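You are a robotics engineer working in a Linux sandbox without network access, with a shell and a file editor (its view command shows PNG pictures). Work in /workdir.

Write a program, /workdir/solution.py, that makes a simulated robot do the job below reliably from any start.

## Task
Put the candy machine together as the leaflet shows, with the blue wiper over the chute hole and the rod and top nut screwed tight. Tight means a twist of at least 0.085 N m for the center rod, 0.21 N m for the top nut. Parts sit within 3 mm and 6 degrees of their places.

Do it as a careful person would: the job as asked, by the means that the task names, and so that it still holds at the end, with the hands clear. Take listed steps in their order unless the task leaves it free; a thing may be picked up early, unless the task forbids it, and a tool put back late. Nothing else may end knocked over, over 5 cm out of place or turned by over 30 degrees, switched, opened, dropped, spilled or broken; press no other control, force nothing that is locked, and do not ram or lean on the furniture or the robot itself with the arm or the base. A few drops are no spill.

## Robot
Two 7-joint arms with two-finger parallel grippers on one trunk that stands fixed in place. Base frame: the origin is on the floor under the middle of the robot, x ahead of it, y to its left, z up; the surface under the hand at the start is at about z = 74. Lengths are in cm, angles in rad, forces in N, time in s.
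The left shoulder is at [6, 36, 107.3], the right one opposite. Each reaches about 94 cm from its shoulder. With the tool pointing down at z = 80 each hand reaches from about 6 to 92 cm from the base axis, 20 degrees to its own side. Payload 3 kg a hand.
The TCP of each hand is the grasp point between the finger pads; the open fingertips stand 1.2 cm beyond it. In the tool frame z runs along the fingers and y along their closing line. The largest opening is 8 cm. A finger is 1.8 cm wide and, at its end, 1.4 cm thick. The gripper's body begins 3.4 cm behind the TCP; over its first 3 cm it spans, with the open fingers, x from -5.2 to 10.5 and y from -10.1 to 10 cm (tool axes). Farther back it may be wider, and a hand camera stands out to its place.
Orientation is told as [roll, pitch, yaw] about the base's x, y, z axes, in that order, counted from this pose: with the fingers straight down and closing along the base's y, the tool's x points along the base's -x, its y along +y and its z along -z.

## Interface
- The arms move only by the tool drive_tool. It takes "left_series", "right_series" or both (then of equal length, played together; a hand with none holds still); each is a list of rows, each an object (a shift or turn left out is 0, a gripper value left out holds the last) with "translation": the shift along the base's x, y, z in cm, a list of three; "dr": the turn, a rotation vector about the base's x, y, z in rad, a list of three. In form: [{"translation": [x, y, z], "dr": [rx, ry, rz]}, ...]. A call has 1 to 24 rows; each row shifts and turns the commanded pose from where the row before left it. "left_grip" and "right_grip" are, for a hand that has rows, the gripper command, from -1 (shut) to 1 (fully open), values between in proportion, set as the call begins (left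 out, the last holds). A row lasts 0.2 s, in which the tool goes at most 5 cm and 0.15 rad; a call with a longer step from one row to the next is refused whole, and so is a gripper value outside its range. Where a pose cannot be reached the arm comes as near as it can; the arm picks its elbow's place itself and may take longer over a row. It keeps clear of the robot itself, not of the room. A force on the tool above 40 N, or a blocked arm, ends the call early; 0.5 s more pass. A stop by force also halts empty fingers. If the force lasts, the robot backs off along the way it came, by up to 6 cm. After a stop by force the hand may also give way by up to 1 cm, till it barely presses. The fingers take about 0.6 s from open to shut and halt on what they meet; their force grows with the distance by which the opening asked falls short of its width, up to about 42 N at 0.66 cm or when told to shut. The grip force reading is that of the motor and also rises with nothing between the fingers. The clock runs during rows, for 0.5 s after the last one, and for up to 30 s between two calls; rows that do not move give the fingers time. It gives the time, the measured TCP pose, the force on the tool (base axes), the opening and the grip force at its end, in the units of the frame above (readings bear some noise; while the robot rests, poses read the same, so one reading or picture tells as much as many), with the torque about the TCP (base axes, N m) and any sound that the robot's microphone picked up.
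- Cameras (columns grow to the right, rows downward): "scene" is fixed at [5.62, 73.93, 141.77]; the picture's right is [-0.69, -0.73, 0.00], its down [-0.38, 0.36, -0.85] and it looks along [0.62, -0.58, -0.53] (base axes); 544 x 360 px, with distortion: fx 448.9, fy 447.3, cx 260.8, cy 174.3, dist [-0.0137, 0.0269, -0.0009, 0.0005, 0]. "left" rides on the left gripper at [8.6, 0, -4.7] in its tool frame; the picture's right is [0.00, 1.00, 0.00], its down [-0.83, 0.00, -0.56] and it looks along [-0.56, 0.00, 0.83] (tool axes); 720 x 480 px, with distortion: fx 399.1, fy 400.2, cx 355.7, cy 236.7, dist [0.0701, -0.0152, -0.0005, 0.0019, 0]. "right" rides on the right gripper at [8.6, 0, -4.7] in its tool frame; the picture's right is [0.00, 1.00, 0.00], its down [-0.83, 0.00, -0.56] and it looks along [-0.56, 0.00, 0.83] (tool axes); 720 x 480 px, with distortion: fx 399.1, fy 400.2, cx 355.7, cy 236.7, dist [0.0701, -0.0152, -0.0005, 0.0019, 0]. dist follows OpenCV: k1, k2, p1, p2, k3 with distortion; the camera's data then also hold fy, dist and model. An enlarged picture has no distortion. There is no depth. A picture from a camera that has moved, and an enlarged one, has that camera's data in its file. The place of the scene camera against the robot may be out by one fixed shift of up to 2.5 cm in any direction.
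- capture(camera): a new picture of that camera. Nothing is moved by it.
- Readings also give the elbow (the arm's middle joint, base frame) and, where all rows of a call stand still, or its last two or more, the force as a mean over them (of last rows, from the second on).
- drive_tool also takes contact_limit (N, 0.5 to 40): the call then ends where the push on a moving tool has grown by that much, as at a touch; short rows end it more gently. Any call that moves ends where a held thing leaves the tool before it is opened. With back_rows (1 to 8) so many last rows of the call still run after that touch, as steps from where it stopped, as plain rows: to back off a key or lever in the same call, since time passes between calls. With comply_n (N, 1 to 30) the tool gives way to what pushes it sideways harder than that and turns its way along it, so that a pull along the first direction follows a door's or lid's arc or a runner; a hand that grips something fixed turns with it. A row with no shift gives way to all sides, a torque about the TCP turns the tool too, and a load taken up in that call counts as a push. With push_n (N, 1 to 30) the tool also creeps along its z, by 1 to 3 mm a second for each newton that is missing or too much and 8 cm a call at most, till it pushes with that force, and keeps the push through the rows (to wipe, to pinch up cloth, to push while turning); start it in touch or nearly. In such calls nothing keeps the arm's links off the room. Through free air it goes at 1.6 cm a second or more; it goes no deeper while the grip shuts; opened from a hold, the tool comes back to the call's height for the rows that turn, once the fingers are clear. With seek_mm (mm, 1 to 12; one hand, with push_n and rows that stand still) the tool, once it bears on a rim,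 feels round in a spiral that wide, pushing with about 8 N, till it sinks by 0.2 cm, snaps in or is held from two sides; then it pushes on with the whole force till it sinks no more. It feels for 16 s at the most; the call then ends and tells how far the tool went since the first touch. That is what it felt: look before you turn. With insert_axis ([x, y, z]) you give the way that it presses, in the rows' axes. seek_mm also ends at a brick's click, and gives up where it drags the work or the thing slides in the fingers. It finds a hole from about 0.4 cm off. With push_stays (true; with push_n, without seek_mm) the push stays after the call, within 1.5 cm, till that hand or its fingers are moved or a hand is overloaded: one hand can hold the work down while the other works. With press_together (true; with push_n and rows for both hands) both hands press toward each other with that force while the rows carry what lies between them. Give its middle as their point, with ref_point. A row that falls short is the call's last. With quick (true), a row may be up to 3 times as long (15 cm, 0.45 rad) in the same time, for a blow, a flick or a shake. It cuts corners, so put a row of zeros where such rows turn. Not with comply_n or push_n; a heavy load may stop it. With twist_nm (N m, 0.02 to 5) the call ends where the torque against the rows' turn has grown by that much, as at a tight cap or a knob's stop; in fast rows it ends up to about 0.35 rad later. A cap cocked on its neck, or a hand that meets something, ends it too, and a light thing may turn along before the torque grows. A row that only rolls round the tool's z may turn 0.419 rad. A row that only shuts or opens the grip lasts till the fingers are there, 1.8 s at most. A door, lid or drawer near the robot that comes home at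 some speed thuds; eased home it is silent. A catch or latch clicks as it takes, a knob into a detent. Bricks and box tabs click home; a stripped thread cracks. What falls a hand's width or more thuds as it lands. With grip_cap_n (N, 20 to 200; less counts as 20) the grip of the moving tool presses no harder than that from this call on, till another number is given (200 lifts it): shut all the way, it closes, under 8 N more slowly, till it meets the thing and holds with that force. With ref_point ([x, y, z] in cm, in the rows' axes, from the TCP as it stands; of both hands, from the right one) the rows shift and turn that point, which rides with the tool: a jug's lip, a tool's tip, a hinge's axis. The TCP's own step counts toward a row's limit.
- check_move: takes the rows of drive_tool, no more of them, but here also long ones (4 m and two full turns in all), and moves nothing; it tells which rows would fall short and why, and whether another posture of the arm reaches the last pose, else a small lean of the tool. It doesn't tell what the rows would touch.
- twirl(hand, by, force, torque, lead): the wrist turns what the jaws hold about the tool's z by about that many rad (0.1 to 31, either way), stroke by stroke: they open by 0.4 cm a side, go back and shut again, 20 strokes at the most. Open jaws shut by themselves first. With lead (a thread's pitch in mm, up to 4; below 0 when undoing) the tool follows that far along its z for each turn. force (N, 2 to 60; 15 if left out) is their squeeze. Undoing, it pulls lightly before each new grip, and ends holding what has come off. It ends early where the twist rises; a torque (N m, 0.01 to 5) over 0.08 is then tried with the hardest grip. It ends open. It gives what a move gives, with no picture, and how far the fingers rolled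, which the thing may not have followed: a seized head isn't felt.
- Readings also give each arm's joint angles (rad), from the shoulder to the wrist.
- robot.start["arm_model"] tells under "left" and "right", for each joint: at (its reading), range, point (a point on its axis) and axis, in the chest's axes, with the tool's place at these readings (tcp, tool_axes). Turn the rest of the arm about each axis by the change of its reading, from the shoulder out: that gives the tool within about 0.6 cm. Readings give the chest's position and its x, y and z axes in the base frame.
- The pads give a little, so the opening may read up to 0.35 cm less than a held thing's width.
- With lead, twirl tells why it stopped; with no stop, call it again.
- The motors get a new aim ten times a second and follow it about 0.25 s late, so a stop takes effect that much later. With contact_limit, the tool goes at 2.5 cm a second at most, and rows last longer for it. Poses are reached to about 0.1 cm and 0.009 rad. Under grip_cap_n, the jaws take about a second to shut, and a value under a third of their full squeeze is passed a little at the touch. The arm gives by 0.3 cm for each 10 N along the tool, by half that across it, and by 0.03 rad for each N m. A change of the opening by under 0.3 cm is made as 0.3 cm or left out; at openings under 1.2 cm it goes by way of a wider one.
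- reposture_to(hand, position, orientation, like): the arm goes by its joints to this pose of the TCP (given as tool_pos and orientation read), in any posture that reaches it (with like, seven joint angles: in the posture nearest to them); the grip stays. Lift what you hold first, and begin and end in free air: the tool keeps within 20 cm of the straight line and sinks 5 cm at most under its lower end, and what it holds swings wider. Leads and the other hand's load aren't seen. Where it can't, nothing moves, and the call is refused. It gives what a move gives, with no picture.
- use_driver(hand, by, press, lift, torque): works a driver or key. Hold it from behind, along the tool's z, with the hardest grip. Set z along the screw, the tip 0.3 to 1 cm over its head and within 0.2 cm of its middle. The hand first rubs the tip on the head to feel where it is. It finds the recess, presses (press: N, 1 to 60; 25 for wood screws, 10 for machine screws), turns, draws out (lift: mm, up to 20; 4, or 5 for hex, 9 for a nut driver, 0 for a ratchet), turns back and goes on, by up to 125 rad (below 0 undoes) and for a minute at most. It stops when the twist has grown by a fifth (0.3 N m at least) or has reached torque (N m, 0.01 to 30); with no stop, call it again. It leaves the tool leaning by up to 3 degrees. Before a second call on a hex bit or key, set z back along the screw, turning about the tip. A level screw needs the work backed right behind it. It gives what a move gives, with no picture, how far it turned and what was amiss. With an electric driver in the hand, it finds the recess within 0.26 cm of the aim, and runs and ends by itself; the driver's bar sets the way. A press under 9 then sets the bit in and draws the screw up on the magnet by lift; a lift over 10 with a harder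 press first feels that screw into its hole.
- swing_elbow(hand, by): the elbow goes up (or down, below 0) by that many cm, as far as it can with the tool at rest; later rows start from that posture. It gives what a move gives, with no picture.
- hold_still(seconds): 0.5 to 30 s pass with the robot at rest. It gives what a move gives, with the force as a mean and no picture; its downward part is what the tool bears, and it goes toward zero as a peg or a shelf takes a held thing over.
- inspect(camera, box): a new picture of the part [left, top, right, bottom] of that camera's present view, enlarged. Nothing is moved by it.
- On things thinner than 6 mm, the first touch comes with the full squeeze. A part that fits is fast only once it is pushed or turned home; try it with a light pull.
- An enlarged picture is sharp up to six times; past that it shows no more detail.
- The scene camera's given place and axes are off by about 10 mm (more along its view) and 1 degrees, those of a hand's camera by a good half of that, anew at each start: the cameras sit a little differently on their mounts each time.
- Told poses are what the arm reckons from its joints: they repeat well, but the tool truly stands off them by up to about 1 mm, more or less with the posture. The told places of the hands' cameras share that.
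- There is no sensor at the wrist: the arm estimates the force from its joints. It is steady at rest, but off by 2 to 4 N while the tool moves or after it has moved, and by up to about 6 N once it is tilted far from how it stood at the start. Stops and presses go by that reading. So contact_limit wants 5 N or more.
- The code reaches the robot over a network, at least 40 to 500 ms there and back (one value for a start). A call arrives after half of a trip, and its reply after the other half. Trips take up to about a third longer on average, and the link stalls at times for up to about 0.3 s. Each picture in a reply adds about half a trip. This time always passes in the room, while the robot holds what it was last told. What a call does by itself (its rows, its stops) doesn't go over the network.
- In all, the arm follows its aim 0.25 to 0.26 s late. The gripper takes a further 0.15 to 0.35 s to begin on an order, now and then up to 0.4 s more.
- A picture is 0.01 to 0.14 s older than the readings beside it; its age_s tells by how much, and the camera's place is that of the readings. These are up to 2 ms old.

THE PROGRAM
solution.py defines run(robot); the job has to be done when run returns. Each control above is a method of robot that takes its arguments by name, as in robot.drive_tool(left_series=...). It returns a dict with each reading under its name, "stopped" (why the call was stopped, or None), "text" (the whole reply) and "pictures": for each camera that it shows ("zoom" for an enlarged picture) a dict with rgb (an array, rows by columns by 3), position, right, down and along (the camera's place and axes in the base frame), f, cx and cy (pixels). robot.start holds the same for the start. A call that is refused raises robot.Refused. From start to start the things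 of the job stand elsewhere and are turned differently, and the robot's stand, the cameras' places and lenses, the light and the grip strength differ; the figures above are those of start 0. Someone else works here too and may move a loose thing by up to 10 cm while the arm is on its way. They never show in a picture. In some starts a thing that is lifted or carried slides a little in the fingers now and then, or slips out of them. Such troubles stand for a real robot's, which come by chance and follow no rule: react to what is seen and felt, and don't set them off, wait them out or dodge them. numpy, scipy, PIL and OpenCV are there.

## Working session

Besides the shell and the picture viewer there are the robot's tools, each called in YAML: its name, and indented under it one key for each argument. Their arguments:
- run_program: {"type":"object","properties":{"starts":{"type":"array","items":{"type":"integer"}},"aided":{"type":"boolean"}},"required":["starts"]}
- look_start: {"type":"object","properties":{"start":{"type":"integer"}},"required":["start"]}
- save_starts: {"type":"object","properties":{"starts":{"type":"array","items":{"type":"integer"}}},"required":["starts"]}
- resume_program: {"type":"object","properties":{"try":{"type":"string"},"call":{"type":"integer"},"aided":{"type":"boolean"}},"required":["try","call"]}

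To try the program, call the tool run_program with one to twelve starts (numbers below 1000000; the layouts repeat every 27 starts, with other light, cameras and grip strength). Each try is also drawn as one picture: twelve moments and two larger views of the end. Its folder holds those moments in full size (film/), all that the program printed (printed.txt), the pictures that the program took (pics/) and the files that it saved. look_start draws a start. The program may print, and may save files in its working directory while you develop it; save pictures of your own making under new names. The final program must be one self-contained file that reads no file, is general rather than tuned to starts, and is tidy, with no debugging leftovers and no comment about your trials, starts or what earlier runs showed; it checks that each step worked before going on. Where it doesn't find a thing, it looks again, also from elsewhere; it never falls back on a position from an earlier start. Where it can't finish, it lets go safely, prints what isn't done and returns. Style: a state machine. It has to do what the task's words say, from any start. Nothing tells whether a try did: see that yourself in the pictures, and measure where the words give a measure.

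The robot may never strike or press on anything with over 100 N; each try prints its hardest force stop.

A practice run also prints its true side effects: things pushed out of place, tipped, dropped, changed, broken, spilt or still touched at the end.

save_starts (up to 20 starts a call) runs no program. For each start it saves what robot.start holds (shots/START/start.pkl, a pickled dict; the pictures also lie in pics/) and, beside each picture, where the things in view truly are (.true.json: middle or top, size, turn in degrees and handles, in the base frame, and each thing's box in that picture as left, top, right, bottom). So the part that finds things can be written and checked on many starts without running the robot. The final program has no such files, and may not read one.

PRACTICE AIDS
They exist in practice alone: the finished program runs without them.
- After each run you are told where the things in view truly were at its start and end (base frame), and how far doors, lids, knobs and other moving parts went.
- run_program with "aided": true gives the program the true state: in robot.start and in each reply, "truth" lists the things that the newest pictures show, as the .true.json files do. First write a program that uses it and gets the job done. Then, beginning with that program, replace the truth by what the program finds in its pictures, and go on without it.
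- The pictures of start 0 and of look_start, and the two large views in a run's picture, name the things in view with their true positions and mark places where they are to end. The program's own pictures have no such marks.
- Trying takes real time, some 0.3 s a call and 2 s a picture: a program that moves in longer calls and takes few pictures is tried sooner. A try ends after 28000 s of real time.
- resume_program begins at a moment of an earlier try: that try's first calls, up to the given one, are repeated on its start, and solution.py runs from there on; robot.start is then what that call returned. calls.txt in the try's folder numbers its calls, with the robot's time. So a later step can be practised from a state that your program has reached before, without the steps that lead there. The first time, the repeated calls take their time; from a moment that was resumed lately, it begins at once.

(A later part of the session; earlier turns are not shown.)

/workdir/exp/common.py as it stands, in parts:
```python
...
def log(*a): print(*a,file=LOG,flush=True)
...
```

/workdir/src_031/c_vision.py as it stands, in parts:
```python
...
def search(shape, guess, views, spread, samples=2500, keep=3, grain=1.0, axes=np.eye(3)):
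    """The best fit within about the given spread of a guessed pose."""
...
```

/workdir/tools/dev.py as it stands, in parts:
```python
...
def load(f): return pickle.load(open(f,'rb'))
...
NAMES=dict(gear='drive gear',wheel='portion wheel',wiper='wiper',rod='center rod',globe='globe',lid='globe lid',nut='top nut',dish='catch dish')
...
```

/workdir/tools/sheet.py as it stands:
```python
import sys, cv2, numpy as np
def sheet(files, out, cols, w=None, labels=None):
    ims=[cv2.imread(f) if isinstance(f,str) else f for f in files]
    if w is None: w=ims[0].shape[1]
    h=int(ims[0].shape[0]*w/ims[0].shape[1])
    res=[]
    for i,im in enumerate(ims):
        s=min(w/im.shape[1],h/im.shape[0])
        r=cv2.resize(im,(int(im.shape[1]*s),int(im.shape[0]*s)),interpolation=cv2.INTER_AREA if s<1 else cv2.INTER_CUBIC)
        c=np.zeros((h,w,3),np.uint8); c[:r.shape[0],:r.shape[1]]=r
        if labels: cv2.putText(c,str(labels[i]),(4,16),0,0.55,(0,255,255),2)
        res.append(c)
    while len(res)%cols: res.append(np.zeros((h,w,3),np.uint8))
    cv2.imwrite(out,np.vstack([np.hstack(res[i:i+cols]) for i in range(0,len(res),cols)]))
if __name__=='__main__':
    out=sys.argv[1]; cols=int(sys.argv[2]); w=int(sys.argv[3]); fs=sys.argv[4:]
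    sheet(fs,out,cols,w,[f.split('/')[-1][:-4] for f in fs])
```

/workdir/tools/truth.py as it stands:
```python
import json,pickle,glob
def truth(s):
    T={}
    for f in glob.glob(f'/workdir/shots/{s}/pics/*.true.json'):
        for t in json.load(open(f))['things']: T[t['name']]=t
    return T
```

```bash
cd /workdir; grep -n "machine v\|^==" runs/031_start5032/log.txt | awk -F: '$1>380 && $1<640' | cut -c1-150 | head -24; python - <<'E'
import re,glob
import numpy as np
# yaw jumps of the accepted machine fit in all logged runs
for run in sorted(glob.glob('/workdir/runs/0[23][1-5]_*')):
    try: L=open(run+'/log.txt').read().split('\n')
    except: continue
    st=''; prev=None; S=[]
    for i,l in enumerate(L):
        if l.startswith('=='): st=l[:34]
        if l.startswith('  search machine') and L[i+1].startswith('  refine machine') and L[i+2].startswith('  refine machine'):
            f=[(float(re.search(r's=(\S+)',x)[1]),float(re.search(r'yaw (\S+)',x)[1])) for x in L[i+1:i+3]]
            s,y=f[1] if f[1][0]>f[0][0]+0.06 else f[0]
            S.append((st,s,y))
    if not S: continue
    ys=np.array([(y+360)%360 for _,_,y in S]); m=np.median(ys)
    bad=[(st,s,round((y+360)%360-m,1)) for st,s,y in S if abs((y+360)%360-m)>2.5]
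    print(run[-14:],len(S),'min s',min(s for _,s,_ in S),bad[:4])
E
```

```text
506:== CHECK rod call 473 t=744
508:  search machine v[66] s=0.62 [73.98   9.992 73.984] lean 0.2@-61 yaw -165.1 d [-0.033 -0.244 -0.102] r [ 0.2  0.1 14.9] (1.7s)
509:  refine machine v[66, 67] s=0.37 [74.035 10.125 74.002] lean 0.0@73 yaw -180.0 d [ 0.022 -0.112 -0.083] r [-0.  0. -0.] (0.6s)
510:  refine machine v[66, 67] s=0.62 [73.99   9.985 73.967] lean 0.1@-52 yaw -165.2 d [ 0.01  -0.008 -0.017] r [-0.1 -0.  -0. ] (0.6s)
514:== CHOOSE rod call 479 t=751
515:== PICK globe call 479 t=751
532:== FIT globe call 493 t=779
540:  search machine v[72] s=0.58 [73.968  9.877 74.063] lean 0.1@-167 yaw -177.8 d [-0.039 -0.085  0.096] r [  0.1  -0.1 -12.6] (2.0s)
541:  refine machine v[72, 73] s=0.49 [73.968  9.882 74.08 ] lean 0.1@-159 yaw -166.1 d [-0.04  -0.08   0.113] r [ 0.  -0.1 -0.9] (1.1s)
542:  refine machine v[72, 73] s=0.61 [73.958  9.888 74.095] lean 0.1@-139 yaw -177.8 d [-0.01   0.011  0.032] r [ 0.   0.1 -0. ] (1.1s)
547:  search machine v[75] s=0.57 [73.922  9.998 74.108] lean 0.2@-55 yaw 179.9 d [-0.022  0.122  0.013] r [ 0.1  0.1 -2.3] (2.1s)
548:  refine machine v[75, 76] s=0.52 [73.923  9.987 74.093] lean 0.2@-42 yaw -177.7 d [-0.022  0.111 -0.001] r [0.1 0.1 0.1] (1.2s)
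549:  refine machine v[75, 76] s=0.58 [73.908 10.019 74.109] lean 0.4@-53 yaw 180.0 d [-0.014  0.021  0.   ] r [0.1 0.1 0.1] (0.9s)
561:== RECOVER globe call 519 t=828
567:== FIT globe call 522 t=839
576:  search machine v[79] s=0.48 [74.097  9.956 74.099] lean 0.1@-22 yaw -172.9 d [ 0.151 -0.011 -0.009] r [0.  0.1 7.2] (1.3s)
577:  refine machine v[79, 80] s=0.54 [74.103  9.944 74.003] lean 0.0@163 yaw 180.0 d [ 0.157 -0.024 -0.106] r [-0. -0.  0.] (0.3s)
578:  refine machine v[79, 80] s=0.50 [74.101  9.943 74.044] lean 0.1@1 yaw -172.8 d [ 0.004 -0.013 -0.056] r [-0. -0.  0.] (0.3s)
583:  search machine v[82] s=0.53 [73.96   9.999 74.087] lean 0.1@-4 yaw -178.3 d [-0.139  0.054  0.084] r [0.  0.1 1.7] (1.7s)
584:  refine machine v[82, 83] s=0.54 [73.995  9.991 74.047] lean 0.1@18 yaw 180.0 d [-0.104  0.046  0.044] r [-0.   0.1  0. ] (0.8s)
585:  refine machine v[82, 83] s=0.54 [73.972  9.993 74.058] lean 0.2@8 yaw -178.3 d [ 0.012 -0.006 -0.029] r [-0.   0.1  0. ] (0.8s)
600:== CHECK globe call 550 t=906
602:  search machine v[85] s=0.55 [73.948  9.991 74.126] lean 0.2@26 yaw -178.6 d [-0.065 -0.006  0.079] r [-0.1  0.1  1.4] (1.1s)
603:  refine machine v[85, 86] s=0.59 [73.98   9.997 74.068] lean 0.1@18 yaw 180.0 d [-0.033 -0.     0.021] r [-0.   0.1 -0. ] (0.5s)
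ns/022_start27 9 min s 0.6 [('== CHECK rod call 521 t=821', 0.6, np.float64(7.4))]
ns/022_start28 14 min s 0.56 [('== CHECK globe call 541 t=1019', 0.74, np.float64(-3.9)), ('== FIT dish call 829 t=1626', 0.6, np.float64(-2.9)), ('== CHECK dish call 846 t=1657', 0.56, np.float64(-2.9))]
ns/022_start29 14 min s 0.57 [('== FIT globe call 622 t=932', 0.72, np.float64(-5.3)), ('== FIT globe call 622 t=932', 0.62, np.float64(-5.1)), ('== CHECK globe call 647 t=969', 0.71, np.float64(-4.6)), ('== FIT dish call 920 t=1467', 0.64, np.float64(-3.1))]
ns/022_start31 14 min s 0.59 [('== FIT dish call 893 t=1358', 0.7, np.float64(-2.8)), ('== CHECK dish call 911 t=1387', 0.77, np.float64(-2.6))]
ns/022_start33 14 min s 0.55 [('== CHECK rod call 803 t=1366', 0.68, np.float64(-34.9)), ('== FIT globe call 826 t=1407', 0.71, np.float64(-35.2)), ('== FIT globe call 826 t=1407', 0.58, np.float64(-35.1)), ('== CHECK globe call 851 t=1453', 0.55, np.float64(-35.1))]
ns/022_start35 1 min s 0.8 []
ns/022_start40 14 min s 0.64 [('== FIT globe call 521 t=869', 0.8, np.float64(-3.2)), ('== FIT globe call 521 t=869', 0.65, np.float64(-3.1)), ('== CHECK globe call 546 t=909', 0.72, np.float64(-3.0)), ('== FIT dish call 889 t=1487', 0.73, np.float64(-6.7))]
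ns/022_start43 17 min s 0.19 [('== FIT gear call 149 t=197', 0.71, np.float64(17.1)), ('== CHECK gear call 169 t=230', 0.74, np.float64(17.3)), ('== FIT wheel call 189 t=258', 0.76, np.float64(16.9)), ('== CHECK wheel call 207 t=287', 0.72, np.float64(16.7))]
ns/022_start46 14 min s 0.57 [('== CHECK rod call 466 t=776', 0.67, np.float64(-8.3)), ('== FIT globe call 486 t=806', 0.68, np.float64(-8.6)), ('== FIT globe call 486 t=806', 0.57, np.float64(-9.3)), ('== CHECK globe call 511 t=847', 0.6, np.float64(-9.2))]
ns/022_start49 9 min s 0.61 []
ns/022_start53 14 min s 0.61 [('== CHECK rod call 620 t=973', 0.73, np.float64(-22.6)), ('== FIT globe call 640 t=1003', 0.69, np.float64(-23.2)), ('== FIT globe call 640 t=1003', 0.7, np.float64(-27.5)), ('== CHECK globe call 665 t=1042', 0.67, np.float64(-26.7))]
ns/023_start54 16 min s 0.62 [('== FIT rod call 339 t=462', 0.76, np.float64(-2.8))]
ns/023_start56 14 min s 0.62 []
ns/023_start62 14 min s 0.56 [('== CHECK dish call 775 t=1394', 0.57, np.float64(-2.9))]
ns/023_start76 14 min s 0.58 []
ns/025_start17 14 min s 0.59 []
ns/025_start23 14 min s 0.61 []
ns/025_start26 14 min s 0.58 []
s/031_start102 14 min s 0.56 []
s/031_start105 15 min s 0.6 []
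s/031_start106 14 min s 0.58 []
/031_start5006 14 min s 0.55 [('== FIT dish call 868 t=1413', 0.61, np.float64(-2.6))]
/031_start5012 14 min s 0.55 [('== FIT dish call 705 t=1273', 0.55, np.float64(2.6))]
/031_start5017 14 min s 0.56 []
/031_start5022 14 min s 0.57 []
/031_start5024 14 min s 0.58 []
/031_start5032 17 min s 0.52 [('== CHECK rod call 473 t=744', 0.62, np.float64(14.3))]
ns/031_start82 14 min s 0.54 []
ns/031_start86 15 min s 0.6 [('== FIT dish call 746 t=1276', 0.62, np.float64(-2.8))]
ns/031_start99 14 min s 0.6 []
```

```bash
cd /workdir; cat src/c_vision.py
```

```text
# ---------------------------------------------------------------- fitting shapes to pictures

Fit = namedtuple('Fit', 'pose support')
Sight = namedtuple('Sight', 'points tangents')


class View:
    """A picture without distortion, its camera's pose, and what may stand in the way."""
    DIRECTIONS = 8

    def __init__(self, picture, camera, screens=()):
        rgb = picture['rgb']
        self.filled = np.ones(rgb.shape[:2], np.float32)
        self.f, self.centre = picture['f'], np.array([picture['cx'], picture['cy']])
        if 'dist' in picture:
            lens = np.array([[self.f, 0, picture['cx']], [0, picture['fy'], picture['cy']], [0, 0, 1]])
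            ideal = lens.copy()
            ideal[1, 1] = self.f
            rgb, self.filled = (cv2.undistort(layer, lens, np.array(picture['dist']), None, ideal)
                                for layer in (rgb, self.filled))
        self.rgb = rgb
        self.size = np.array(rgb.shape[1::-1])
        self.camera, self.eye = camera, camera[:3, 3]
        self.screens = list(screens)
        self._blurred, self._fields = {}, {}

    def project(self, points):
        local = (points - self.eye) @ self.camera[:3, :3]
        return self.f * local[..., :2] / np.maximum(local[..., 2:], 0.5) + self.centre

    def rays(self, pixels):
        xy = (np.asarray(pixels, float) - self.centre) / self.f
        return unit(np.concatenate([xy, np.ones_like(xy[..., :1])], -1) @ self.camera[:3, :3].T)

    def at_height(self, pixels, z):
        rays = self.rays(pixels)
        return self.eye + rays * (z - self.eye[2]) / np.minimum(rays[..., 2:], -1e-3)

    def scale(self, point):
        """Pixels per cm at a point."""
        return self.f / max((point - self.eye) @ self.camera[:3, 2], 2.0)

    def contains(self, pixels, margin=4):
        return ((pixels > margin) & (pixels < self.size - 1 - margin)).all(-1)

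    def free(self, hulls=()):
        """1 where the picture shows the room; 0 on the fingers, on the hulls and beyond its border."""
        free = (self.filled > 0.99).astype(np.float32)
        fingers = [apply(place, corners) for shape, place in self.screens[:1] for corners in shape.blocks]
        for corners in [*fingers, *hulls]:
            cv2.fillConvexPoly(free, cv2.convexHull(self.project(corners).astype(np.int32)), 0)
        return cv2.erode(free, np.ones((7, 7), np.uint8), borderValue=0)

    @cached_property
    def tones(self):
        """Redness, blueness and brightness as logarithms, against those of the wood in the picture."""
        red, green, blue = np.moveaxis(np.log(cv2.GaussianBlur(self.rgb.astype(np.float32), (0, 0), 0.8) + 4), -1, 0)
        tones = np.stack([red - green, blue - green, green], -1)
        sample = tones[::6, ::6][self.free()[::6, ::6] > 0]
        yellowness = sample[:, 0].clip(max=0.3) - sample[:, 1]
        return tones - np.median(sample[yellowness > np.percentile(yellowness, 80) - 0.2], 0)

    def blurred(self, sigma):
        """The picture on a tone scale that favours dark areas, and its gradient noise."""
        step = max(0, round(2 * np.log2(sigma / 0.8)))
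        if step not in self._blurred:
            tones = np.log(self.rgb.astype(np.float32) + 24)
            tones = cv2.GaussianBlur(tones, (0, 0), 0.8 * 2 ** (step / 2))
            noise = np.median(norm(tones[1::3, ::3][:100] - tones[::3, ::3][:100], axis=-1))
            self._blurred[step] = tones, noise + 2e-4
        return self._blurred[step]

    def edge_field(self, slack):
        """For each direction and place, how clear an edge lies within slack pixels."""
        step = max(0, round(np.log2(slack / 1.5)))
        if step not in self._fields:
            shrink = 2 ** max(0, step - 1)
            tones, noise = self.blurred(max(1.1, 0.5 * shrink))
            gx, gy = (cv2.Sobel(tones, cv2.CV_32F, *d) / 8 for d in ((1, 0), (0, 1)))
            xx, yy, xy = (gx * gx).sum(-1), (gy * gy).sum(-1), (gx * gy).sum(-1)
            layers = []
            for a in np.arange(self.DIRECTIONS) * np.pi / self.DIRECTIONS:
                c, s = np.cos(a), np.sin(a)
                across = np.sqrt(abs(s * s * xx + c * c * yy - 2 * c * s * xy))
                along = np.sqrt(abs(c * c * xx + s * s * yy + 2 * c * s * xy))
                edge = np.maximum(across - 1.2 * along - noise, 0).astype(np.float32)
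                edge = cv2.dilate(edge / (edge + 5 * noise), np.ones((shrink + 1,) * 2, np.uint8))
                edge = cv2.GaussianBlur(edge[::shrink, ::shrink], (0, 0), 1.2 if step else 0.7)
                layers.append(edge - 0.5 * cv2.blur(edge, (15, 15)))
            self._fields[step] = np.stack(layers), shrink
        return self._fields[step]

    def sight(self, shape, T):
        """The edge points of a shape at pose T that this view should show."""
        eye = apply(inverse(T), self.eye)
        points, tangents, smooth = shape.edges(eye)
        world = apply(T, points)
        seen = self.contains(self.project(world))
        seen &= norm(np.cross(unit(points - eye), tangents), axis=1) > 0.25
        outward = unit(points * [1, 1, 0]) * np.where(smooth, 0.06, 0.0)[:, None]
        seen[seen] = ~shape.hides((points + outward)[seen], eye, 0.12)
        for other, place in self.screens:
            into = inverse(place)
            seen[seen] = ~other.hides(apply(into, world[seen]), apply(into, self.eye), 0.05)
        return Sight(points[seen], tangents[seen])

    def edges_near(self, pixels, normals, reach):
        """Offsets and strengths of the three best edges across each point."""
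        step = max(0.5, reach / 9)
        tones, noise = self.blurred(max(0.8, 0.9 * step))
        offsets = np.arange(-11, 12) * step
        tangents = normals[:, ::-1] * [1, -1]
        lines = []
        for side in (-1.5, 0, 1.5):
            at = pixels[:, None] + offsets[:, None] * normals[:, None] + side * max(step, 1) * tangents[:, None]
            lines.append(cv2.remap(tones, at.astype(np.float32), None, cv2.INTER_CUBIC, None, cv2.BORDER_REPLICATE))
        mean = sum(lines) / 3
        slope = norm(mean[:, 2:] - mean[:, :-2], axis=-1) / (2 * step)
        sideways = norm(lines[2] - lines[0], axis=-1)[:, 2:-2] / (3 * max(step, 1))
        before, here, after = slope[:, :-2], slope[:, 1:-1], slope[:, 2:]
        peak = (here > before) & (here >= after) & (here > 1.8 * noise) & (sideways < 0.6 * here)
        place = offsets[2:-2] + step * 0.5 * (before - after) / np.minimum(before - 2 * here + after, -1e-9)
        strength = np.where(peak, here / (here + 8 * noise), 0)
        best = np.argsort(-strength, 1)[:, :3]
        return np.take_along_axis(place, best, 1), np.take_along_axis(strength, best, 1)


def picture_normals(view, points, tangents):
    pixels = view.project(points)
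    return pixels, unit(view.project(points + 0.01 * tangents) - pixels)[:, ::-1] * [1, -1]


def nudged(T, steps, pivot):
    """Poses moved by steps (shift, then rotation vector) about a point of their own."""
    T = np.broadcast_to(T, steps.shape[:-1] + (4, 4))
    moved = T.copy()
    moved[..., :3, :3] = turn(steps[..., 3:]) @ T[..., :3, :3]
    moved[..., :3, 3] += steps[..., :3] + (T[..., :3, :3] - moved[..., :3, :3]) @ pivot
    return moved


def paired(shapes, views):
    """Each view with its shape; shapes is one for all views, or a list."""
    return list(zip(shapes if isinstance(shapes, list) else itertools.repeat(shapes), views))


def support(shapes, T, views, tolerance=0.04):
    """The share of the edges that should show at this pose and do."""
    found = []
    for shape, view in paired(shapes, views):
        sight = view.sight(shape, T)
        if len(sight.points):
            pixels, normals = picture_normals(view, apply(T, sight.points), sight.tangents @ T[:3, :3].T)
            limit = max(1.0, tolerance * view.scale(apply(T, shape.middle)))
            offsets, strengths = view.edges_near(pixels, normals, 3 * limit)
            found.append((np.minimum(2.5 * strengths, 1) * np.exp(-0.5 * (offsets / limit) ** 2)).max(1))
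    return float(np.concatenate(found).sum() / (sum(map(len, found)) + 8)) / shape.clarity if found else 0.0


def refine(shapes, T, views, reaches=(0.3, 0.15, 0.08), spread=(2, 2, 2, 1, 1, 1), axes=np.eye(3), anchor=None):
    """Moves a pose till its edges lie on those in the views.

    spread tells how far the shifts along the axes and the turns about them may
    plausibly stray from the anchor pose.
    """
    anchor = T if anchor is None else anchor
    stiffness = np.kron(np.eye(2), axes.T) / np.maximum(spread, 1e-4)[:, None]
    for reach in reaches:
        matches = []
        for shape, view in paired(shapes, views):
            sight = view.sight(shape, T)
            if len(sight.points):
                pixels, normals = picture_normals(view, apply(T, sight.points), sight.tangents @ T[:3, :3].T)
                span = max(3.0, reach * view.scale(apply(T, shape.middle)))
                matches.append((view, sight.points, pixels, normals, span, *view.edges_near(pixels, normals, span)))
        for width in (0.7, 0.5, 0.35, 0.25, 0.18):
            pivot = apply(T, shape.middle)
            rows = [stiffness]
            errors = [stiffness @ np.r_[apply(anchor, shape.middle) - pivot, turn_of(anchor @ inverse(T))]]
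            for view, points, pixels, normals, span, offsets, strengths in matches:
                world = apply(T, points)
                now = view.project(world)
                gaps = offsets - ((now - pixels) * normals).sum(1, keepdims=True)
                weights = strengths / (1 + (gaps / (width * span)) ** 2) ** 2
                pick = np.arange(len(gaps)), weights.argmax(1)
                weight = np.sqrt(weights[pick]) / (width * span)
                slope = np.stack([((view.project(world + 1e-3 * d) - now) * normals).sum(1) for d in np.eye(3)], 1) / 1e-3
                rows.append(np.c_[slope, np.cross(world - pivot, slope)] * weight[:, None])
                errors.append(gaps[pick] * weight)
            step = np.linalg.lstsq(np.concatenate(rows), np.concatenate(errors), rcond=None)[0]
            T = nudged(T, step, shape.middle)
    return Fit(T, support(shapes, T, views))


def likeness(shape, poses, sights, slack):
    """A quick, blurred measure of edge support for many poses at once."""
    total, count = np.zeros(len(poses)), 8
    for view, sight in sights:
        field, shrink = view.edge_field(slack * view.scale(apply(poses[0], shape.middle)))
        keep = np.linspace(0, len(sight.points) - 1, min(len(sight.points), 130)).astype(int)
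        rotations = poses[:, :3, :3].transpose(0, 2, 1)
        world = sight.points[keep] @ rotations + poses[:, None, :3, 3]
        pixels = view.project(world)
        ahead = view.project(world + 0.02 * sight.tangents[keep] @ rotations) - pixels
        layer = np.round(np.arctan2(ahead[..., 1], ahead[..., 0]) * len(field) / np.pi).astype(int) % len(field)
        u, v = np.moveaxis(np.clip(np.round(pixels / shrink), 0, np.array(field.shape[:0:-1]) - 1).astype(int), -1, 0)
        total += (field[layer, v, u] * view.contains(pixels)).sum(1)
        count += len(keep)
    return total / count


def scatter(shape, guess, spread, samples, axes):
    """Poses within a spread of shifts and turns; the last turn is about the shape's own axis."""
    steps = np.random.default_rng(0).uniform(-1, 1, (samples, 6)) * spread
    steps[0] = 0
    poses = nudged(guess, steps * [1, 1, 1, 1, 1, 0] @ np.kron(np.eye(2), axes.T), shape.middle)
    poses[:, :3, :3] = poses[:, :3, :3] @ turn(steps[:, 5:] * UP)
    return poses


def search(shape, guess, views, spread, samples=2500, keep=3, grain=1.0, axes=np.eye(3)):
    """The best fit within about the given spread of a guessed pose."""
    chance = np.random.default_rng(0)
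    spread = np.array(spread, float)
    poses = scatter(shape, guess, spread, samples, axes)
    sights = [(view, view.sight(shape, guess)) for view in views]
    lever = np.array([1, 1, 1] + [1 / shape.radius] * 3)
    for slack in grain * np.array([0.35, 0.2, 0.1]):
        leaders = distinct(shape, poses, likeness(shape, poses, sights, slack), 12, 1.5 * slack)
        steps = chance.normal(size=(len(leaders), 90, 6)) * np.minimum(0.6 * slack * lever, spread / 2)
        steps[:, 0] = 0
        poses = nudged(np.repeat(leaders, 90, 0), steps.reshape(-1, 6) @ np.kron(np.eye(2), axes.T), shape.middle)
    leaders = distinct(shape, poses, likeness(shape, poses, sights, 0.08 * grain), keep, 0.25 * grain)
    reaches = grain * np.array([0.3, 0.15, 0.08])
    return best_fit(refine(shape, T, views, reaches, spread, axes) for T in leaders)


def search_among(shape, guesses, views, spread, samples=2500):
    """The best fit round the likeliest of several guesses, with the spread told along the shape's own axes."""
    def promise(guess):
        sights = [(view, view.sight(shape, guess)) for view in views]
        return likeness(shape, scatter(shape, guess, np.array(spread), 700, guess[:3, :3]), sights, 0.35).max()

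    likeliest = sorted(guesses, key=promise)[-3:] if len(guesses) > 3 else guesses
    return best_fit(search(shape, guess, views, spread, samples, 2, axes=guess[:3, :3]) for guess in likeliest)


def best_fit(fits):
    return max(fits, key=lambda fit: fit.support)


def unless_better(fit, rival, margin=0.06):
    return rival if rival.support > fit.support + margin else fit


def distinct(shape, poses, scores, count, apart):
    """The best poses that differ from one another by more than apart (cm, at the rim)."""
    marks = (poses[:, :3] @ np.array([[0, 0, shape.radius], [0, 0, 0], [0, shape.height, 0], [1, 1, 1]]))
    marks[:, :, 2] *= shape.keyed
    chosen, scores = [], scores.copy()
    while len(chosen) < count and np.isfinite(scores.max()):
        chosen.append(scores.argmax())
        scores[norm(marks - marks[chosen[-1]], axis=1).max(1) < apart] = -np.inf
    return poses[chosen]
```

```bash
cd /workdir; seg(){ awk -v a="$2" -v n="$3" '$0~a{f=1} f&&k<n{print; k++}' runs/031_start$1/log.txt | cut -c1-190; }; seg 105 "== PICK wiper call 331" 125 | grep -v "^ > \|machine v" | sed 's/M=\[[^]]*\]//'
```

```text
== PICK wiper call 331 t=598
== BRING_OUT wiper call 331 t=598
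    r drive1 right_grip=0.10000000000000009 c332 t=608 at [ 58.98 -33.96 115.28] w=4.41 g=0 F=[-1.   0.8  0.1]  e=0 off [-0.    0.03 -0.02]  
    l drive11  c334 t=611 at [ 58.93  33.99 115.28] w=4.41 g=0 F=[ 0.4  0.8 -1.4]  e=-0 off [-0.05 -0.02 -0.02]  
    l go True [ 59.   34.  115.3] lean 6 yaw -25 off 0.06 swing 0 j=[ 0.1 -0.  -0.   1.9 -0.   1.4 -0.4]
    r drive13  c336 t=614 at [ 78.89 -31.43  82.46] w=4.41 g=0 F=[-2.4 -0.1 -0.2]  e=-5 off [ 0.03 -0.01 -0.02]  
    r go True [ 78.9 -31.4  82.5] lean 7 yaw 2 off 0.03 swing 15 j=[ 0.2  0.9 -0.3  1.4  0.4  0.9 -0.2]
  refine wiper v[64] s=0.91 [ 78.562 -30.516  74.804] lean 10.9@-35 yaw -41.9 d [ 0.002 -0.006  0.157] r [-0.1  0.4 -0. ] (0.2s)
    r drive9 contact_limit=7.0 c339 t=618 at [ 78.75 -30.89  78.15] w=4.41 g=0 F=[-0.3  1.8  1.8]  e=-5 off [-0.03  0.01 -0.02]  
    r drive3 contact_limit=7.0 c340 t=620 at [ 78.83 -30.77  77.48] w=4.41 g=0 F=[ 0.8 -0.4  2.2]  e=-5 off [0.03 0.06 0.01]  
    r drive3 contact_limit=7.0 c341 t=621 at [ 78.75 -30.83  77.  ] w=4.41 g=0 F=[-0.1  1.6  0.9]  e=-5 off [ 0.   -0.01 -0.03]  
    r drive4 contact_limit=7.0 c342 t=622 at [ 78.74 -30.68  76.65] w=4.41 g=0 F=[-0.2  0.3  1.9]  e=-5 off [-0.01  0.05 -0.03]  
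    r drive1 right_grip=-1.0 grip_cap_n=40 c343 t=624 at [ 78.75 -30.69  76.65] w=2.51 g=39 F=[-0.4  0.5  1.9]  e=-5 off [ 0.    0.04 -0.03]  
    r drive5 contact_limit=15 c344 t=625 at [ 78.7  -30.72  78.12] w=2.51 g=39 F=[ 0.4  1.6 -0.2]  e=-5 off [-0.05  0.01 -0.06]  
    r drive4  c345 t=627 at [ 78.81 -31.    82.18] w=2.51 g=39 F=[0.7 0.2 0.8]  e=-5 off [0.   0.08 0.02]  
  refine wiper v[65] s=0.84 [ 78.616 -30.796  80.349] lean 11.2@-36 yaw -43.7 d [-0.006  0.03   0.015] r [ 0.1  0.4 -1.8] (0.1s)
  search wiper v[65] s=0.88 [ 78.637 -30.796  80.336] lean 11.2@-35 yaw -45.6 d [0.015 0.029 0.003] r [-0.3  0.6 -3.6] (0.8s)
== SET_DOWN wiper call 347 t=628
    r drive14  c349 t=636 at [ 72.02 -42.84  79.73] w=2.51 g=38 F=[0.6 1.3 2.3]  e=-10 off [0.02 0.02 0.02]  
    r swing_elbow {'by': 20} c350 t=637 at [ 72.   -42.85  79.72] w=2.51 g=39 F=[-0.8 -0.2  0.8]  e=-4 stopped=None | []
    r drive1  c351 t=638 at [ 72.   -42.83  79.7 ] w=2.51 g=39 F=[-0.6  0.6  0.6]  e=-4 off [ 0.    0.03 -0.01]  
    r go True [ 72.  -42.9  79.7] lean 8 yaw -88 off 0.03 swing 16 j=[ 0.3  0.8 -0.4  1.7  0.2  0.7  1.4]
    r drive7 contact_limit=7.0 c352 t=640 at [ 72.02 -42.83  77.15] w=2.51 g=39 F=[-1.2  0.5  1.3]  e=-4 off [0.02 0.03 0.04]  
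    r drive23 contact_limit=7.0 c353 t=644 at [ 72.08 -42.82  75.92] w=2.51 g=39 F=[-0.3  1.1  3.2]  e=-4 off [0.08 0.04 1.01] STOP stopped in row 17 (right hand): TOUCH
    r drive1 right_grip=-0.07250000000000001 c354 t=645 at [ 72.01 -42.9   75.9 ] w=3.70 g=0 F=[-0.5  1.2  2.3]  e=-4 off [-0.07 -0.08 -0.02]  
    r drive6  c355 t=647 at [ 72.04 -42.04  81.77] w=3.70 g=0 F=[1.2 1.8 0.3]  e=-4 off [-0.07 -0.05 -0.09]  
== LOCATE wiper call 355 t=647
    r drive20  c357 t=651 at [ 58.91 -33.99 115.3 ] w=3.70 g=0 F=[0.5 2.5 0.8]  e=-0 off [-0.07  0.    0.  ]  
    r go True [ 59.  -34.  115.3] lean 6 yaw 25 off 0.07 swing 1 j=[ 0.3 -0.  -0.2  1.9 -0.   1.4 -0.4]
    l drive6  c359 t=653 at [ 63.51  18.83 109.77] w=4.41 g=0 F=[0.9 1.1 1.2]  e=-4 off [-0.04 -0.02 -0.1 ]  
    l go True [ 63.6  18.9 109.9] lean 4 yaw -45 off 0.11 swing 1 j=[ 0.2  0.2  0.1  1.7 -0.1  1.3 -0.5]
    l drive14  c365 t=662 at [74.53 12.36 95.04] w=4.41 g=0 F=[-0.4  0.   1.5]  e=-6 off [-0.01  0.01 -0.06]  
    l go True [74.5 12.3 95.1] lean 4 yaw -135 off 0.06 swing 11 j=[ 0.1  0.7  0.3  1.4 -0.3  1.  -1.9]
== FIND wiper call 367 t=664
    l drive16  c369 t=669 at [ 58.93  34.13 115.3 ] w=4.41 g=0 F=[ 0.8 -0.2 -0.9]  e=-0 off [-0.05  0.12  0.  ]  
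    l go True [ 59.   34.  115.3] lean 6 yaw -25 off 0.13 swing 0 j=[-0.  -0.   0.1  1.9 -0.   1.4 -0.4]
    r drive11  c371 t=672 at [ 65.95 -39.73 104.21] w=3.70 g=0 F=[1.6 0.1 2.8]  e=-0 off [-0.12 -0.01 -0.05]  
    r go True [ 66.1 -39.7 104.3] lean 14 yaw -45 off 0.13 swing 6 j=[ 0.2  0.3 -0.3  1.7  0.3  1.3  0.6]
    r drive10  c375 t=676 at [ 73.69 -33.31 102.64] w=3.70 g=0 F=[ 1.3  0.4 -0.5]  e=-5 off [-0.05 -0.04 -0.03]  
    r go True [ 73.7 -33.3 102.7] lean 4 yaw -105 off 0.07 swing 12 j=[ 0.4  0.5 -0.5  1.6  0.3  1.1  1.7]
    r drive3  c379 t=679 at [ 72.72 -36.29  97.47] w=3.70 g=0 F=[0.6 1.9 1.1]  e=-4 off [-0.07 -0.05 -0.04]  
    r go True [ 72.8 -36.2  97.5] lean 4 yaw -105 off 0.10 swing 13 j=[ 0.4  0.5 -0.4  1.7  0.3  1.   1.6]
    r drive12  c383 t=684 at [ 63.54 -39.81  97.51] w=3.70 g=0 F=[ 0.1 -0.1  1.3]  e=-1 off [-0.09 -0.06 -0.  ]  
    r go True [ 63.6 -39.8  97.5] lean 4 yaw -30 off 0.10 swing 5 j=[ 0.2  0.2 -0.3  2.   0.1  1.   0.4]
  recognise wiper v[71, 72] s=0.91 [ 72.007 -43.064  73.884] lean 0.3@-84 yaw -138.2  (7.0s)
== CHOOSE wiper call 385 t=685
== PICK wiper call 385 t=685
    r drive1 right_grip=0.10000000000000009 c386 t=695 at [ 63.54 -39.81  97.49] w=4.41 g=0 F=[-0.1 -0.1  1.2]  e=-1 off [-0.09 -0.06 -0.02]  
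    r drive14  c388 t=699 at [ 71.32 -44.04  81.66] w=4.41 g=0 F=[-0.7  1.4 -0.1]  e=-2 off [-0.12 -0.07 -0.03]  
    r go True [ 71.4 -44.   81.7] lean 10 yaw -123 off 0.14 swing 18 j=[ 0.2  0.7 -0.4  1.8  0.7  0.7  1.5]
  refine wiper v[73] s=0.91 [ 72.003 -43.061  74.021] lean 0.5@-131 yaw -138.1 d [-0.004  0.003  0.137] r [ 0.1 -0.3  0.1] (0.2s)
    r drive9 contact_limit=7.0 c391 t=703 at [ 71.77 -43.35  77.37] w=4.41 g=0 F=[-0.3  1.4  1.5]  e=-2 off [-0.08 -0.05 -0.03]  
    r drive3 contact_limit=7.0 c392 t=704 at [ 71.9  -43.2   76.65] w=4.41 g=0 F=[-0.3 -1.1  1.9]  e=-2 off [-0.08 -0.04 -0.06]  
    r drive4 contact_limit=7.0 c393 t=705 at [ 72.   -43.13  76.23] w=4.41 g=0 F=[-0.3  0.4  0.6]  e=-2 off [-0.04 -0.05 -0.04]  
    r drive3 contact_limit=7.0 c394 t=706 at [ 71.93 -43.07  75.87] w=4.41 g=0 F=[0.8 0.5 1.5]  e=-2 off [-0.11 -0.04 -0.05]  
    r drive1 right_grip=-1.0 grip_cap_n=40 c395 t=708 at [ 71.93 -43.07  75.87] w=2.49 g=39 F=[0.7 0.6 1.5]  e=-2 off [-0.11 -0.04 -0.05]  
    r drive5 contact_limit=15 c396 t=710 at [ 71.92 -43.09  77.42] w=2.49 g=39 F=[-1.1  1.   0.6]  e=-3 off [-0.12 -0.06  0.  ]  
    r drive4  c397 t=711 at [ 71.92 -43.07  81.3 ] w=2.49 g=39 F=[1.8 0.4 0.2]  e=-3 off [-0.12 -0.04 -0.12]  
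  refine wiper v[74] s=0.89 [ 71.958 -43.046  79.52 ] lean 1.1@-127 yaw -137.3 d [-0.03   0.016  0.069] r [ 0.5 -0.5  0.7] (0.1s)
  search wiper v[74] s=0.89 [ 71.958 -43.043  79.52 ] lean 1.2@-125 yaw -137.2 d [-0.03   0.019  0.069] r [ 0.6 -0.6  0.8] (0.9s)
== FIT wiper call 399 t=712
    r drive47  c402 t=724 at [73.85 10.29 92.83] w=2.43 g=39 F=[0.  0.6 0.9]  e=-15 off [-0.18 -0.04 -0.03]  
    r swing_elbow {'by': 20} c403 t=725 at [73.93 10.32 92.84] w=2.41 g=38 F=[-0.2  0.  -0.4]  e=-17 stopped=None | []
    r drive1  c404 t=726 at [74.03 10.29 92.91] w=2.41 g=38 F=[0.8 0.1 0.7]  e=-17 off [-0.   -0.04  0.05]  
    r go True [74.  10.3 92.9] lean 10 yaw -165 off 0.06 swing 14 j=[ 0.5  1.   0.2  0.9 -0.3  1.1 -2.7]
    r drive1 contact_limit=7.0 c405 t=727 at [74.02 10.29 92.88] w=2.41 g=38 F=[0.6 0.3 0.9]  e=-17 off [-0.01 -0.04  0.02]  
  refine wiper v[75] s=0.17 [74.06  10.308 91.096] lean 0.2@-60 yaw -179.3 d [0.051 0.001 0.067] r [ 0.1 -0.1 -0. ] (0.1s)
  search wiper v[75] s=0.87 [74.325 10.35  90.516] lean 13.6@-170 yaw 178.8 d [ 0.316  0.043 -0.514] r [  2.3 -13.5  -1.6] (1.1s)
    r drive6 contact_limit=7.0 c412 t=737 at [73.99 10.16 91.91] w=2.41 g=38 F=[-1.   0.9  1.7]  e=-18 off [-0.19 -0.14  1.8 ] STOP it fell short 
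!! TROUBLE the wiper does not go down into its seat
== RECOVER wiper call 412 t=737
    r drive1 right_grip=-1.0 c413 t=738 at [74.01 10.15 91.93] w=2.41 g=38 F=[-1.1  0.9  1.6]  e=-18 off [ 0.02 -0.01  0.02]  
    r drive3 contact_limit=15 c414 t=739 at [73.93 10.2  93.32] w=2.41 g=38 F=[ 0.3  1.3 -0.6]  e=-18 off [-0.06  0.04 -0.08]  
== SET_DOWN wiper call 414 t=739
    SOUND ['heard: thud']
!! TROUBLE the wiper slipped out of the fingers
== RECOVER wiper call 416 t=746
    r drive1 right_grip=-0.4075 c417 t=748 at [ 72.98 -17.05  91.69] w=2.39 g=0 F=[-0.2  1.5 -0.5]  e=-11 off [0.   0.02 0.03]  
    r drive7 contact_limit=14.0 c418 t=751 at [ 72.84 -16.91  97.67] w=2.39 g=0 F=[-0.1  0.6  0.7]  e=-10 off [0.04 0.06 0.01]  
== LOCATE wiper call 418 t=751
    r drive9  c420 t=753 at [ 58.96 -34.04 115.27] w=2.39 g=0 F=[0.2 0.7 0.2]  e=0 off [-0.02 -0.05 -0.03]  
    r go True [ 59.  -34.  115.3] lean 6 yaw 25 off 0.06 swing 1 j=[ 0.5 -0.  -0.5  1.9 -0.1  1.4 -0.4]
    l drive6  c422 t=755 at [ 63.53  18.71 109.94] w=4.41 g=0 F=[-0.6  1.1 -0.5]  e=-3 off [-0.02 -0.11  0.01]  
    l go True [ 63.6  18.8 109.9] lean 4 yaw -45 off 0.11 swing 2 j=[ 0.1  0.2  0.2  1.7 -0.1  1.3 -0.5]
    l drive14  c428 t=764 at [74.54 12.27 95.14] w=4.41 g=0 F=[ 0.1 -0.2  0.3]  e=-5 off [-0.04 -0.1   0.01]  
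    l go True [74.6 12.4 95.1] lean 4 yaw -135 off 0.11 swing 14 j=[ 0.1  0.7  0.3  1.4 -0.3  1.1 -1.8]
== FIND wiper call 430 t=765
    l drive16  c432 t=771 at [ 58.96  33.93 115.29] w=4.41 g=0 F=[-0.1  0.7  0.5]  e=-1 off [-0.02 -0.08 -0.01]  
    l go True [ 59.   34.  115.3] lean 6 yaw -25 off 0.08 swing 0 j=[-0.1 -0.   0.1  1.9 -0.   1.4 -0.4]
    r drive7  c434 t=773 at [ 70.16 -20.3  104.24] w=2.39 g=0 F=[-0.9  2.2  1.4]  e=-10 off [-0.03 -0.04 -0.08]  
    r go True [ 70.2 -20.3 104.3] lean 14 yaw 45 off 0.09 swing 11 j=[ 0.6  0.5 -0.4  1.4  0.1  1.5 -0.6]
    r drive20  c438 t=779 at [ 81.46 -16.03 104.29] w=2.39 g=0 F=[-1.7  1.8  0.7]  e=-7 off [ 0.02 -0.   -0.03]  
    r go True [ 81.4 -16.  104.3] lean 14 yaw 180 off 0.03 swing 2 j=[ 0.3  0.7  0.   1.3 -0.1  1.  -2.8]
```

```bash
cd /workdir; seg(){ awk -v a="$2" -v n="$3" '$0~a{f=1} f&&k<n{print; k++}' runs/031_start$1/log.txt | cut -c1-170| grep -v "^ > \|machine v\| go True" | sed 's/M=\[[^]]*\]//;s/ off \[[^]]*\]//'; }; seg 86 "== FIT wiper call 245" 12;  grep "recognise wiper\|recognise dish" runs/031_start86/log.txt | cut -c1-120; echo; seg 86 "== FIT dish call 746" 24; echo ....;  seg 99 "== FIT wiper call 237" 8;  grep "recognise wiper" runs/031_start99/log.txt | cut -c1-120; echo ...; seg 106 "== FIT globe call 510" 14; grep "recognise.* globe" runs/031_start106/log.txt | cut -c1-120; seg 106 "== PICK globe call 544" 22
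```

```text
== FIT wiper call 245 t=350
    r swing_elbow {'by': 20} c247 t=352 at [ 62.84 -38.62  81.97] w=2.48 g=36 F=[ 1.3  0.4 -1.9]  e=7 stopped=None | []
    r drive2  c248 t=354 at [ 62.8  -38.6   87.49] w=2.48 g=37 F=[ 0.1 -1.7 -0.6]  e=6  
    r swing_elbow {'by': 20} c249 t=354 at [ 62.81 -38.59  87.48] w=2.48 g=36 F=[ 0.2 -1.5 -0.5]  e=6 stopped=None | []
    r drive2  c250 t=355 at [ 62.81 -38.58  90.31] w=2.48 g=36 F=[ 1.  -2.  -1.7]  e=5  
    r swing_elbow {'by': 20} c251 t=356 at [ 62.82 -38.59  90.3 ] w=2.48 g=36 F=[ 0.9 -2.  -1.8]  e=5 stopped=None | []
    r drive2  c252 t=357 at [ 64.25 -33.16  90.54] w=2.48 g=36 F=[ 1.2 -1.7 -0.9]  e=3  
    r swing_elbow {'by': 20} c253 t=358 at [ 64.24 -33.15  90.54] w=2.48 g=36 F=[ 1.  -2.1 -0.7]  e=3 stopped=None | []
    SOUND ['heard: thud']
!! TROUBLE the wiper slipped out of the fingers
== RECOVER wiper call 254 t=361
  recognise dish v[13, 14] s=0.92 [66.297 28.935 74.878] lean 0.1@-149 yaw -2.1  (1.6s)
  recognise wiper v[17, 18] s=0.89 [ 62.8   -37.164  74.773] lean 11.3@-91 yaw -71.9  (5.1s)
  recognise wiper v[50, 51] s=0.91 [65.229 -3.187 74.203] lean 12.5@84 yaw -141.2  (5.7s)
  recognise dish v[115, 116] s=0.94 [60.617  2.809 74.517] lean 16.8@-142 yaw 7.8  (1.7s)

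== FIT dish call 746 t=1276
    l swing_elbow {'by': 20} c748 t=1278 at [66.37 30.42 82.31] w=5.27 g=18 F=[-2.  -0.3  1.8]  e=2 stopped=None | []
    l drive26  c750 t=1285 at [61.63  3.57 83.9 ] w=5.27 g=17 F=[ 1.1  2.2 -1.5]  e=-24  
    l swing_elbow {'by': 20} c751 t=1286 at [61.63  3.62 83.94] w=5.27 g=18 F=[-0.7  2.4  0.4]  e=-16 stopped=None | []
    l drive1  c752 t=1287 at [61.64  3.52 83.79] w=5.27 g=18 F=[-1.1  3.9  0.2]  e=-16  
    l drive1 contact_limit=7.0 c753 t=1288 at [61.65  3.53 83.8 ] w=5.27 g=17 F=[-1.   4.   0.1]  e=-16  
  refine dish v[105] s=0.86 [61.63   3.514 81.444] lean 0.4@148 yaw 119.9 d [ 0.007  0.003 -0.006] r [-0.1 -0.1  0.1] (0.1s)
  search dish v[105] s=0.85 [61.629  3.513 81.444] lean 0.4@148 yaw 119.5 d [ 0.007  0.002 -0.006] r [-0.1 -0.1 -0.2] (0.5s)
    l drive11 contact_limit=7.0 c760 t=1297 at [64.01  4.89 79.3 ] w=5.27 g=18 F=[ 1.3  3.6 -0.3]  e=-17  
    l drive3 contact_limit=7.0 c761 t=1298 at [64.29  5.12 78.64] w=5.34 g=0 F=[ 0.6  1.2 -1.7]  e=-17  
!! TROUBLE the dish slipped out of the fingers
== RECOVER dish call 762 t=1299
    l drive1 left_grip=0.21750000000000003 c763 t=1301 at [64.49  5.2  78.26] w=4.86 g=0 F=[0.7 3.4 0.4]  e=-17  
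    l drive7 contact_limit=14.0 c764 t=1304 at [61.81  3.8  83.4 ] w=4.86 g=0 F=[ 2.3  3.1 -0.8]  e=-16  
== LOCATE dish call 764 t=1304
....
== FIT wiper call 237 t=339
    SOUND ['heard: thud']
!! TROUBLE the wiper slipped out of the fingers
== RECOVER wiper call 239 t=343
    r drive1 right_grip=-0.625 c240 t=344 at [76.21 -1.51 92.28] w=1.50 g=0 F=[-1.1  0.9 -1.1]  e=-8  
  recognise wiper v[17, 18] s=0.90 [ 80.992 -31.028  74.245] lean 18.0@-41 yaw 88.4  (4.7s)
  recognise wiper v[48, 49] s=0.90 [77.378 -5.79  74.867] lean 1.6@-3 yaw 153.6  (6.1s)
...
== FIT globe call 510 t=789
!! TROUBLE the globe slipped out of the fingers
== RECOVER globe call 512 t=793
    l drive1 left_grip=-0.022499999999999964 c513 t=795 at [73.99 45.2  98.6 ] w=3.86 g=0 F=[-1.4  1.9  0.5]  e=2  
    l drive6 contact_limit=14.0 c514 t=798 at [ 75.36  43.67 104.23] w=3.86 g=0 F=[-1.7  2.6 -0.6]  e=1  
== LOCATE globe call 514 t=798
    l drive9  c516 t=800 at [ 71.51  16.3  111.25] w=3.86 g=0 F=[-1.8  1.8  0.3]  e=-5  
  recognise globe v[9, 10] s=1.06 [73.335 46.043 74.808] lean 0.2@-93 yaw -0.2  (2.4s)
  recognise globe v[76, 77] s=1.07 [73.989 45.247 74.813] lean 0.1@34 yaw -0.3  (5.3s)
  recognise globe v[84, 85] s=1.05 [73.774 43.774 74.84 ] lean 0.1@-96 yaw 0.5  (5.5s)
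== PICK globe call 544 t=834
    l drive1 left_grip=0.8 c545 t=848 at [ 64.65  45.66 104.89] w=7.17 g=0 F=[ 0.2  3.2 -1. ]  e=2  
    l drive8  c547 t=850 at [75.43 43.75 91.66] w=7.17 g=0 F=[-1.4  3.7  0.2]  e=2  
  refine globe v[78] s=1.11 [74.004 45.267 74.912] lean 0.1@-93 yaw -0.3 d [0.015 0.021 0.099] r [ 0.1 -0.1  0. ] (0.6s)
    l drive9 contact_limit=7.0 c550 t=854 at [74.38 44.9  87.59] w=7.17 g=0 F=[0.2 1.9 2.6]  e=3  
    l drive3 contact_limit=7.0 c551 t=855 at [74.2  45.04 86.96] w=7.17 g=0 F=[-1.7  2.4  2.1]  e=3  
    l drive3 contact_limit=7.0 c552 t=856 at [74.11 45.15 86.57] w=7.17 g=0 F=[0.4 1.4 1.9]  e=3  
    l drive3 contact_limit=7.0 c553 t=858 at [73.96 45.24 86.18] w=7.17 g=0 F=[-0.7  1.2  1.8]  e=3  
    l drive1 left_grip=-1.0 grip_cap_n=25 c554 t=859 at [73.97 45.25 86.19] w=5.38 g=24 F=[-1.   1.2  1.5]  e=3  
    l drive5 contact_limit=15 c555 t=861 at [73.93 45.26 87.68] w=5.38 g=24 F=[-0.8  1.3 -1.8]  e=3  
!! TROUBLE the globe slipped out of the fingers
== RECOVER globe call 556 t=862
    l drive1 left_grip=0.31999999999999984 c557 t=863 at [74.71 44.53 91.56] w=5.29 g=0 F=[-1.1  1.2 -0.3]  e=2  
    l drive6 contact_limit=14.0 c558 t=866 at [76.13 43.06 97.12] w=5.29 g=0 F=[-2.   1.2  0.5]  e=1  
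== LOCATE globe call 558 t=866
```

```bash
cd /workdir; cat exp/inject.py; cat > /tmp/g.py <<'E'
from dev import *
for f in sorted(glob.glob('/workdir/runs/024_*/drop*.pkl')):
    d=load(f)
    if d['name'] in('globe','wheel','lid','dish'):
        t=[t for t in d['truth'] if t['name']==NAMES[d['name']]] if isinstance(d['truth'],list) else d['truth']
        print(f[-22:],d['name'],str({k:v for k,v in (t[0] if isinstance(t,list) and t else t or {}).items() if k not in('box','name')})[:150])
E
tools/py /tmp/g.py | head -40
```

```text
_follow=Hand.follow; _todo={}; _rng=[None]
def follow(self,corners):
    if _rng[0] is None:
        s=self.robot.start; _rng[0]=np.random.default_rng(int(abs(s['left_tool_pos'][0]*1000+s['right_tool_pos'][1]*100)))
        _todo.update({n:1 for n in ['gear','rod',*_rng[0].choice(['lid','nut','dish','wiper'],1)]})
    if self.load and _todo.get(self.load.name) and _room[0].due(self.load):
        _todo[self.load.name]=0
        path=[T for a,b in itertools.pairwise([self.pose,*corners]) if not np.allclose(a,b) for T in self.way(a,b)]
        far=[i for i,T in enumerate(path) if norm((T-_room[0].machine)[:2,3])>22]
        k=int(_rng[0].uniform(0.3,1)*len(far)); self.drive(path[:k])
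        part=self.release(); log('INJECT drop',part.name,apply(inverse(_room[0].machine),part.middle()).round(0))
        self.drive(path[k:k+1],**{self.side+'_grip':min(2*(self.width+1.5)/8-1,1)}); self.rest(2)
        raise Trouble(f'the {part.name} slipped out of the fingers (injected)')
    return _follow(self,corners)
Hand.follow=follow
24_start12/drop059.pkl wheel {'centre': [76.6, -1.6, 77.9], 'size': [8.8, 8.7, 2.4], 'yaw': -95.0, 'tilt': 26, 'foot_top_z': [74.5, 81.3]}
24_start12/drop065.pkl lid {'centre': [82.4, 13.6, 75.0], 'size': [5.8, 5.8, 1.6], 'yaw': 1.0, 'tilt': 5, 'foot_top_z': [73.9, 76.1]}
24_start12/drop071.pkl dish {'centre': [61.5, 15.7, 75.0], 'size': [5.4, 5.4, 2.0], 'yaw': 119.0, 'tilt': 0, 'foot_top_z': [74.0, 76.0]}
24_start12/drop077.pkl globe {'centre': [68.7, 20.4, 80.2], 'size': [13.2, 13.2, 11.2], 'yaw': -152.0, 'tilt': 158, 'foot_top_z': [71.8, 88.6]}
24_start15/drop061.pkl lid {'centre': [73.3, 14.5, 74.8], 'size': [5.8, 5.8, 1.6], 'yaw': 31.0, 'tilt': 0, 'foot_top_z': [74.0, 75.6]}
24_start15/drop067.pkl dish {'centre': [61.7, 11.5, 75.0], 'size': [5.4, 5.4, 2.0], 'yaw': 1.0, 'tilt': 0, 'foot_top_z': [74.0, 76.0]}
024_start3/drop044.pkl lid {'centre': [80.4, 12.1, 76.9], 'size': [5.8, 5.8, 1.6], 'yaw': -4.0, 'tilt': 108, 'foot_top_z': [72.9, 81.0]}
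024_start3/drop050.pkl dish {'centre': [66.4, 20.8, 75.9], 'size': [5.4, 5.4, 2.0], 'yaw': 172.0, 'tilt': 0, 'foot_top_z': [74.9, 76.9]}
024_start3/drop056.pkl globe {'centre': [71.8, 36.2, 80.5], 'size': [13.2, 13.2, 11.2], 'yaw': -17.0, 'tilt': 0, 'foot_top_z': [74.9, 86.1]}
024_start7/drop059.pkl wheel {'centre': [80.9, -10.4, 76.1], 'size': [8.8, 8.7, 2.4], 'yaw': -19.0, 'tilt': 0, 'foot_top_z': [74.9, 77.3]}
024_start7/drop065.pkl lid {'centre': [79.7, 14.0, 75.2], 'size': [5.8, 5.8, 1.6], 'yaw': -49.0, 'tilt': 1, 'foot_top_z': [74.3, 76.0]}
024_start7/drop071.pkl dish {'centre': [85.1, 32.9, 75.6], 'size': [5.4, 5.4, 2.0], 'yaw': 129.0, 'tilt': 20, 'foot_top_z': [73.4, 77.9]}
024_start7/drop077.pkl globe {'centre': [75.7, 25.8, 80.5], 'size': [13.2, 13.2, 11.2], 'yaw': 81.0, 'tilt': 0, 'foot_top_z': [74.9, 86.1]}
```

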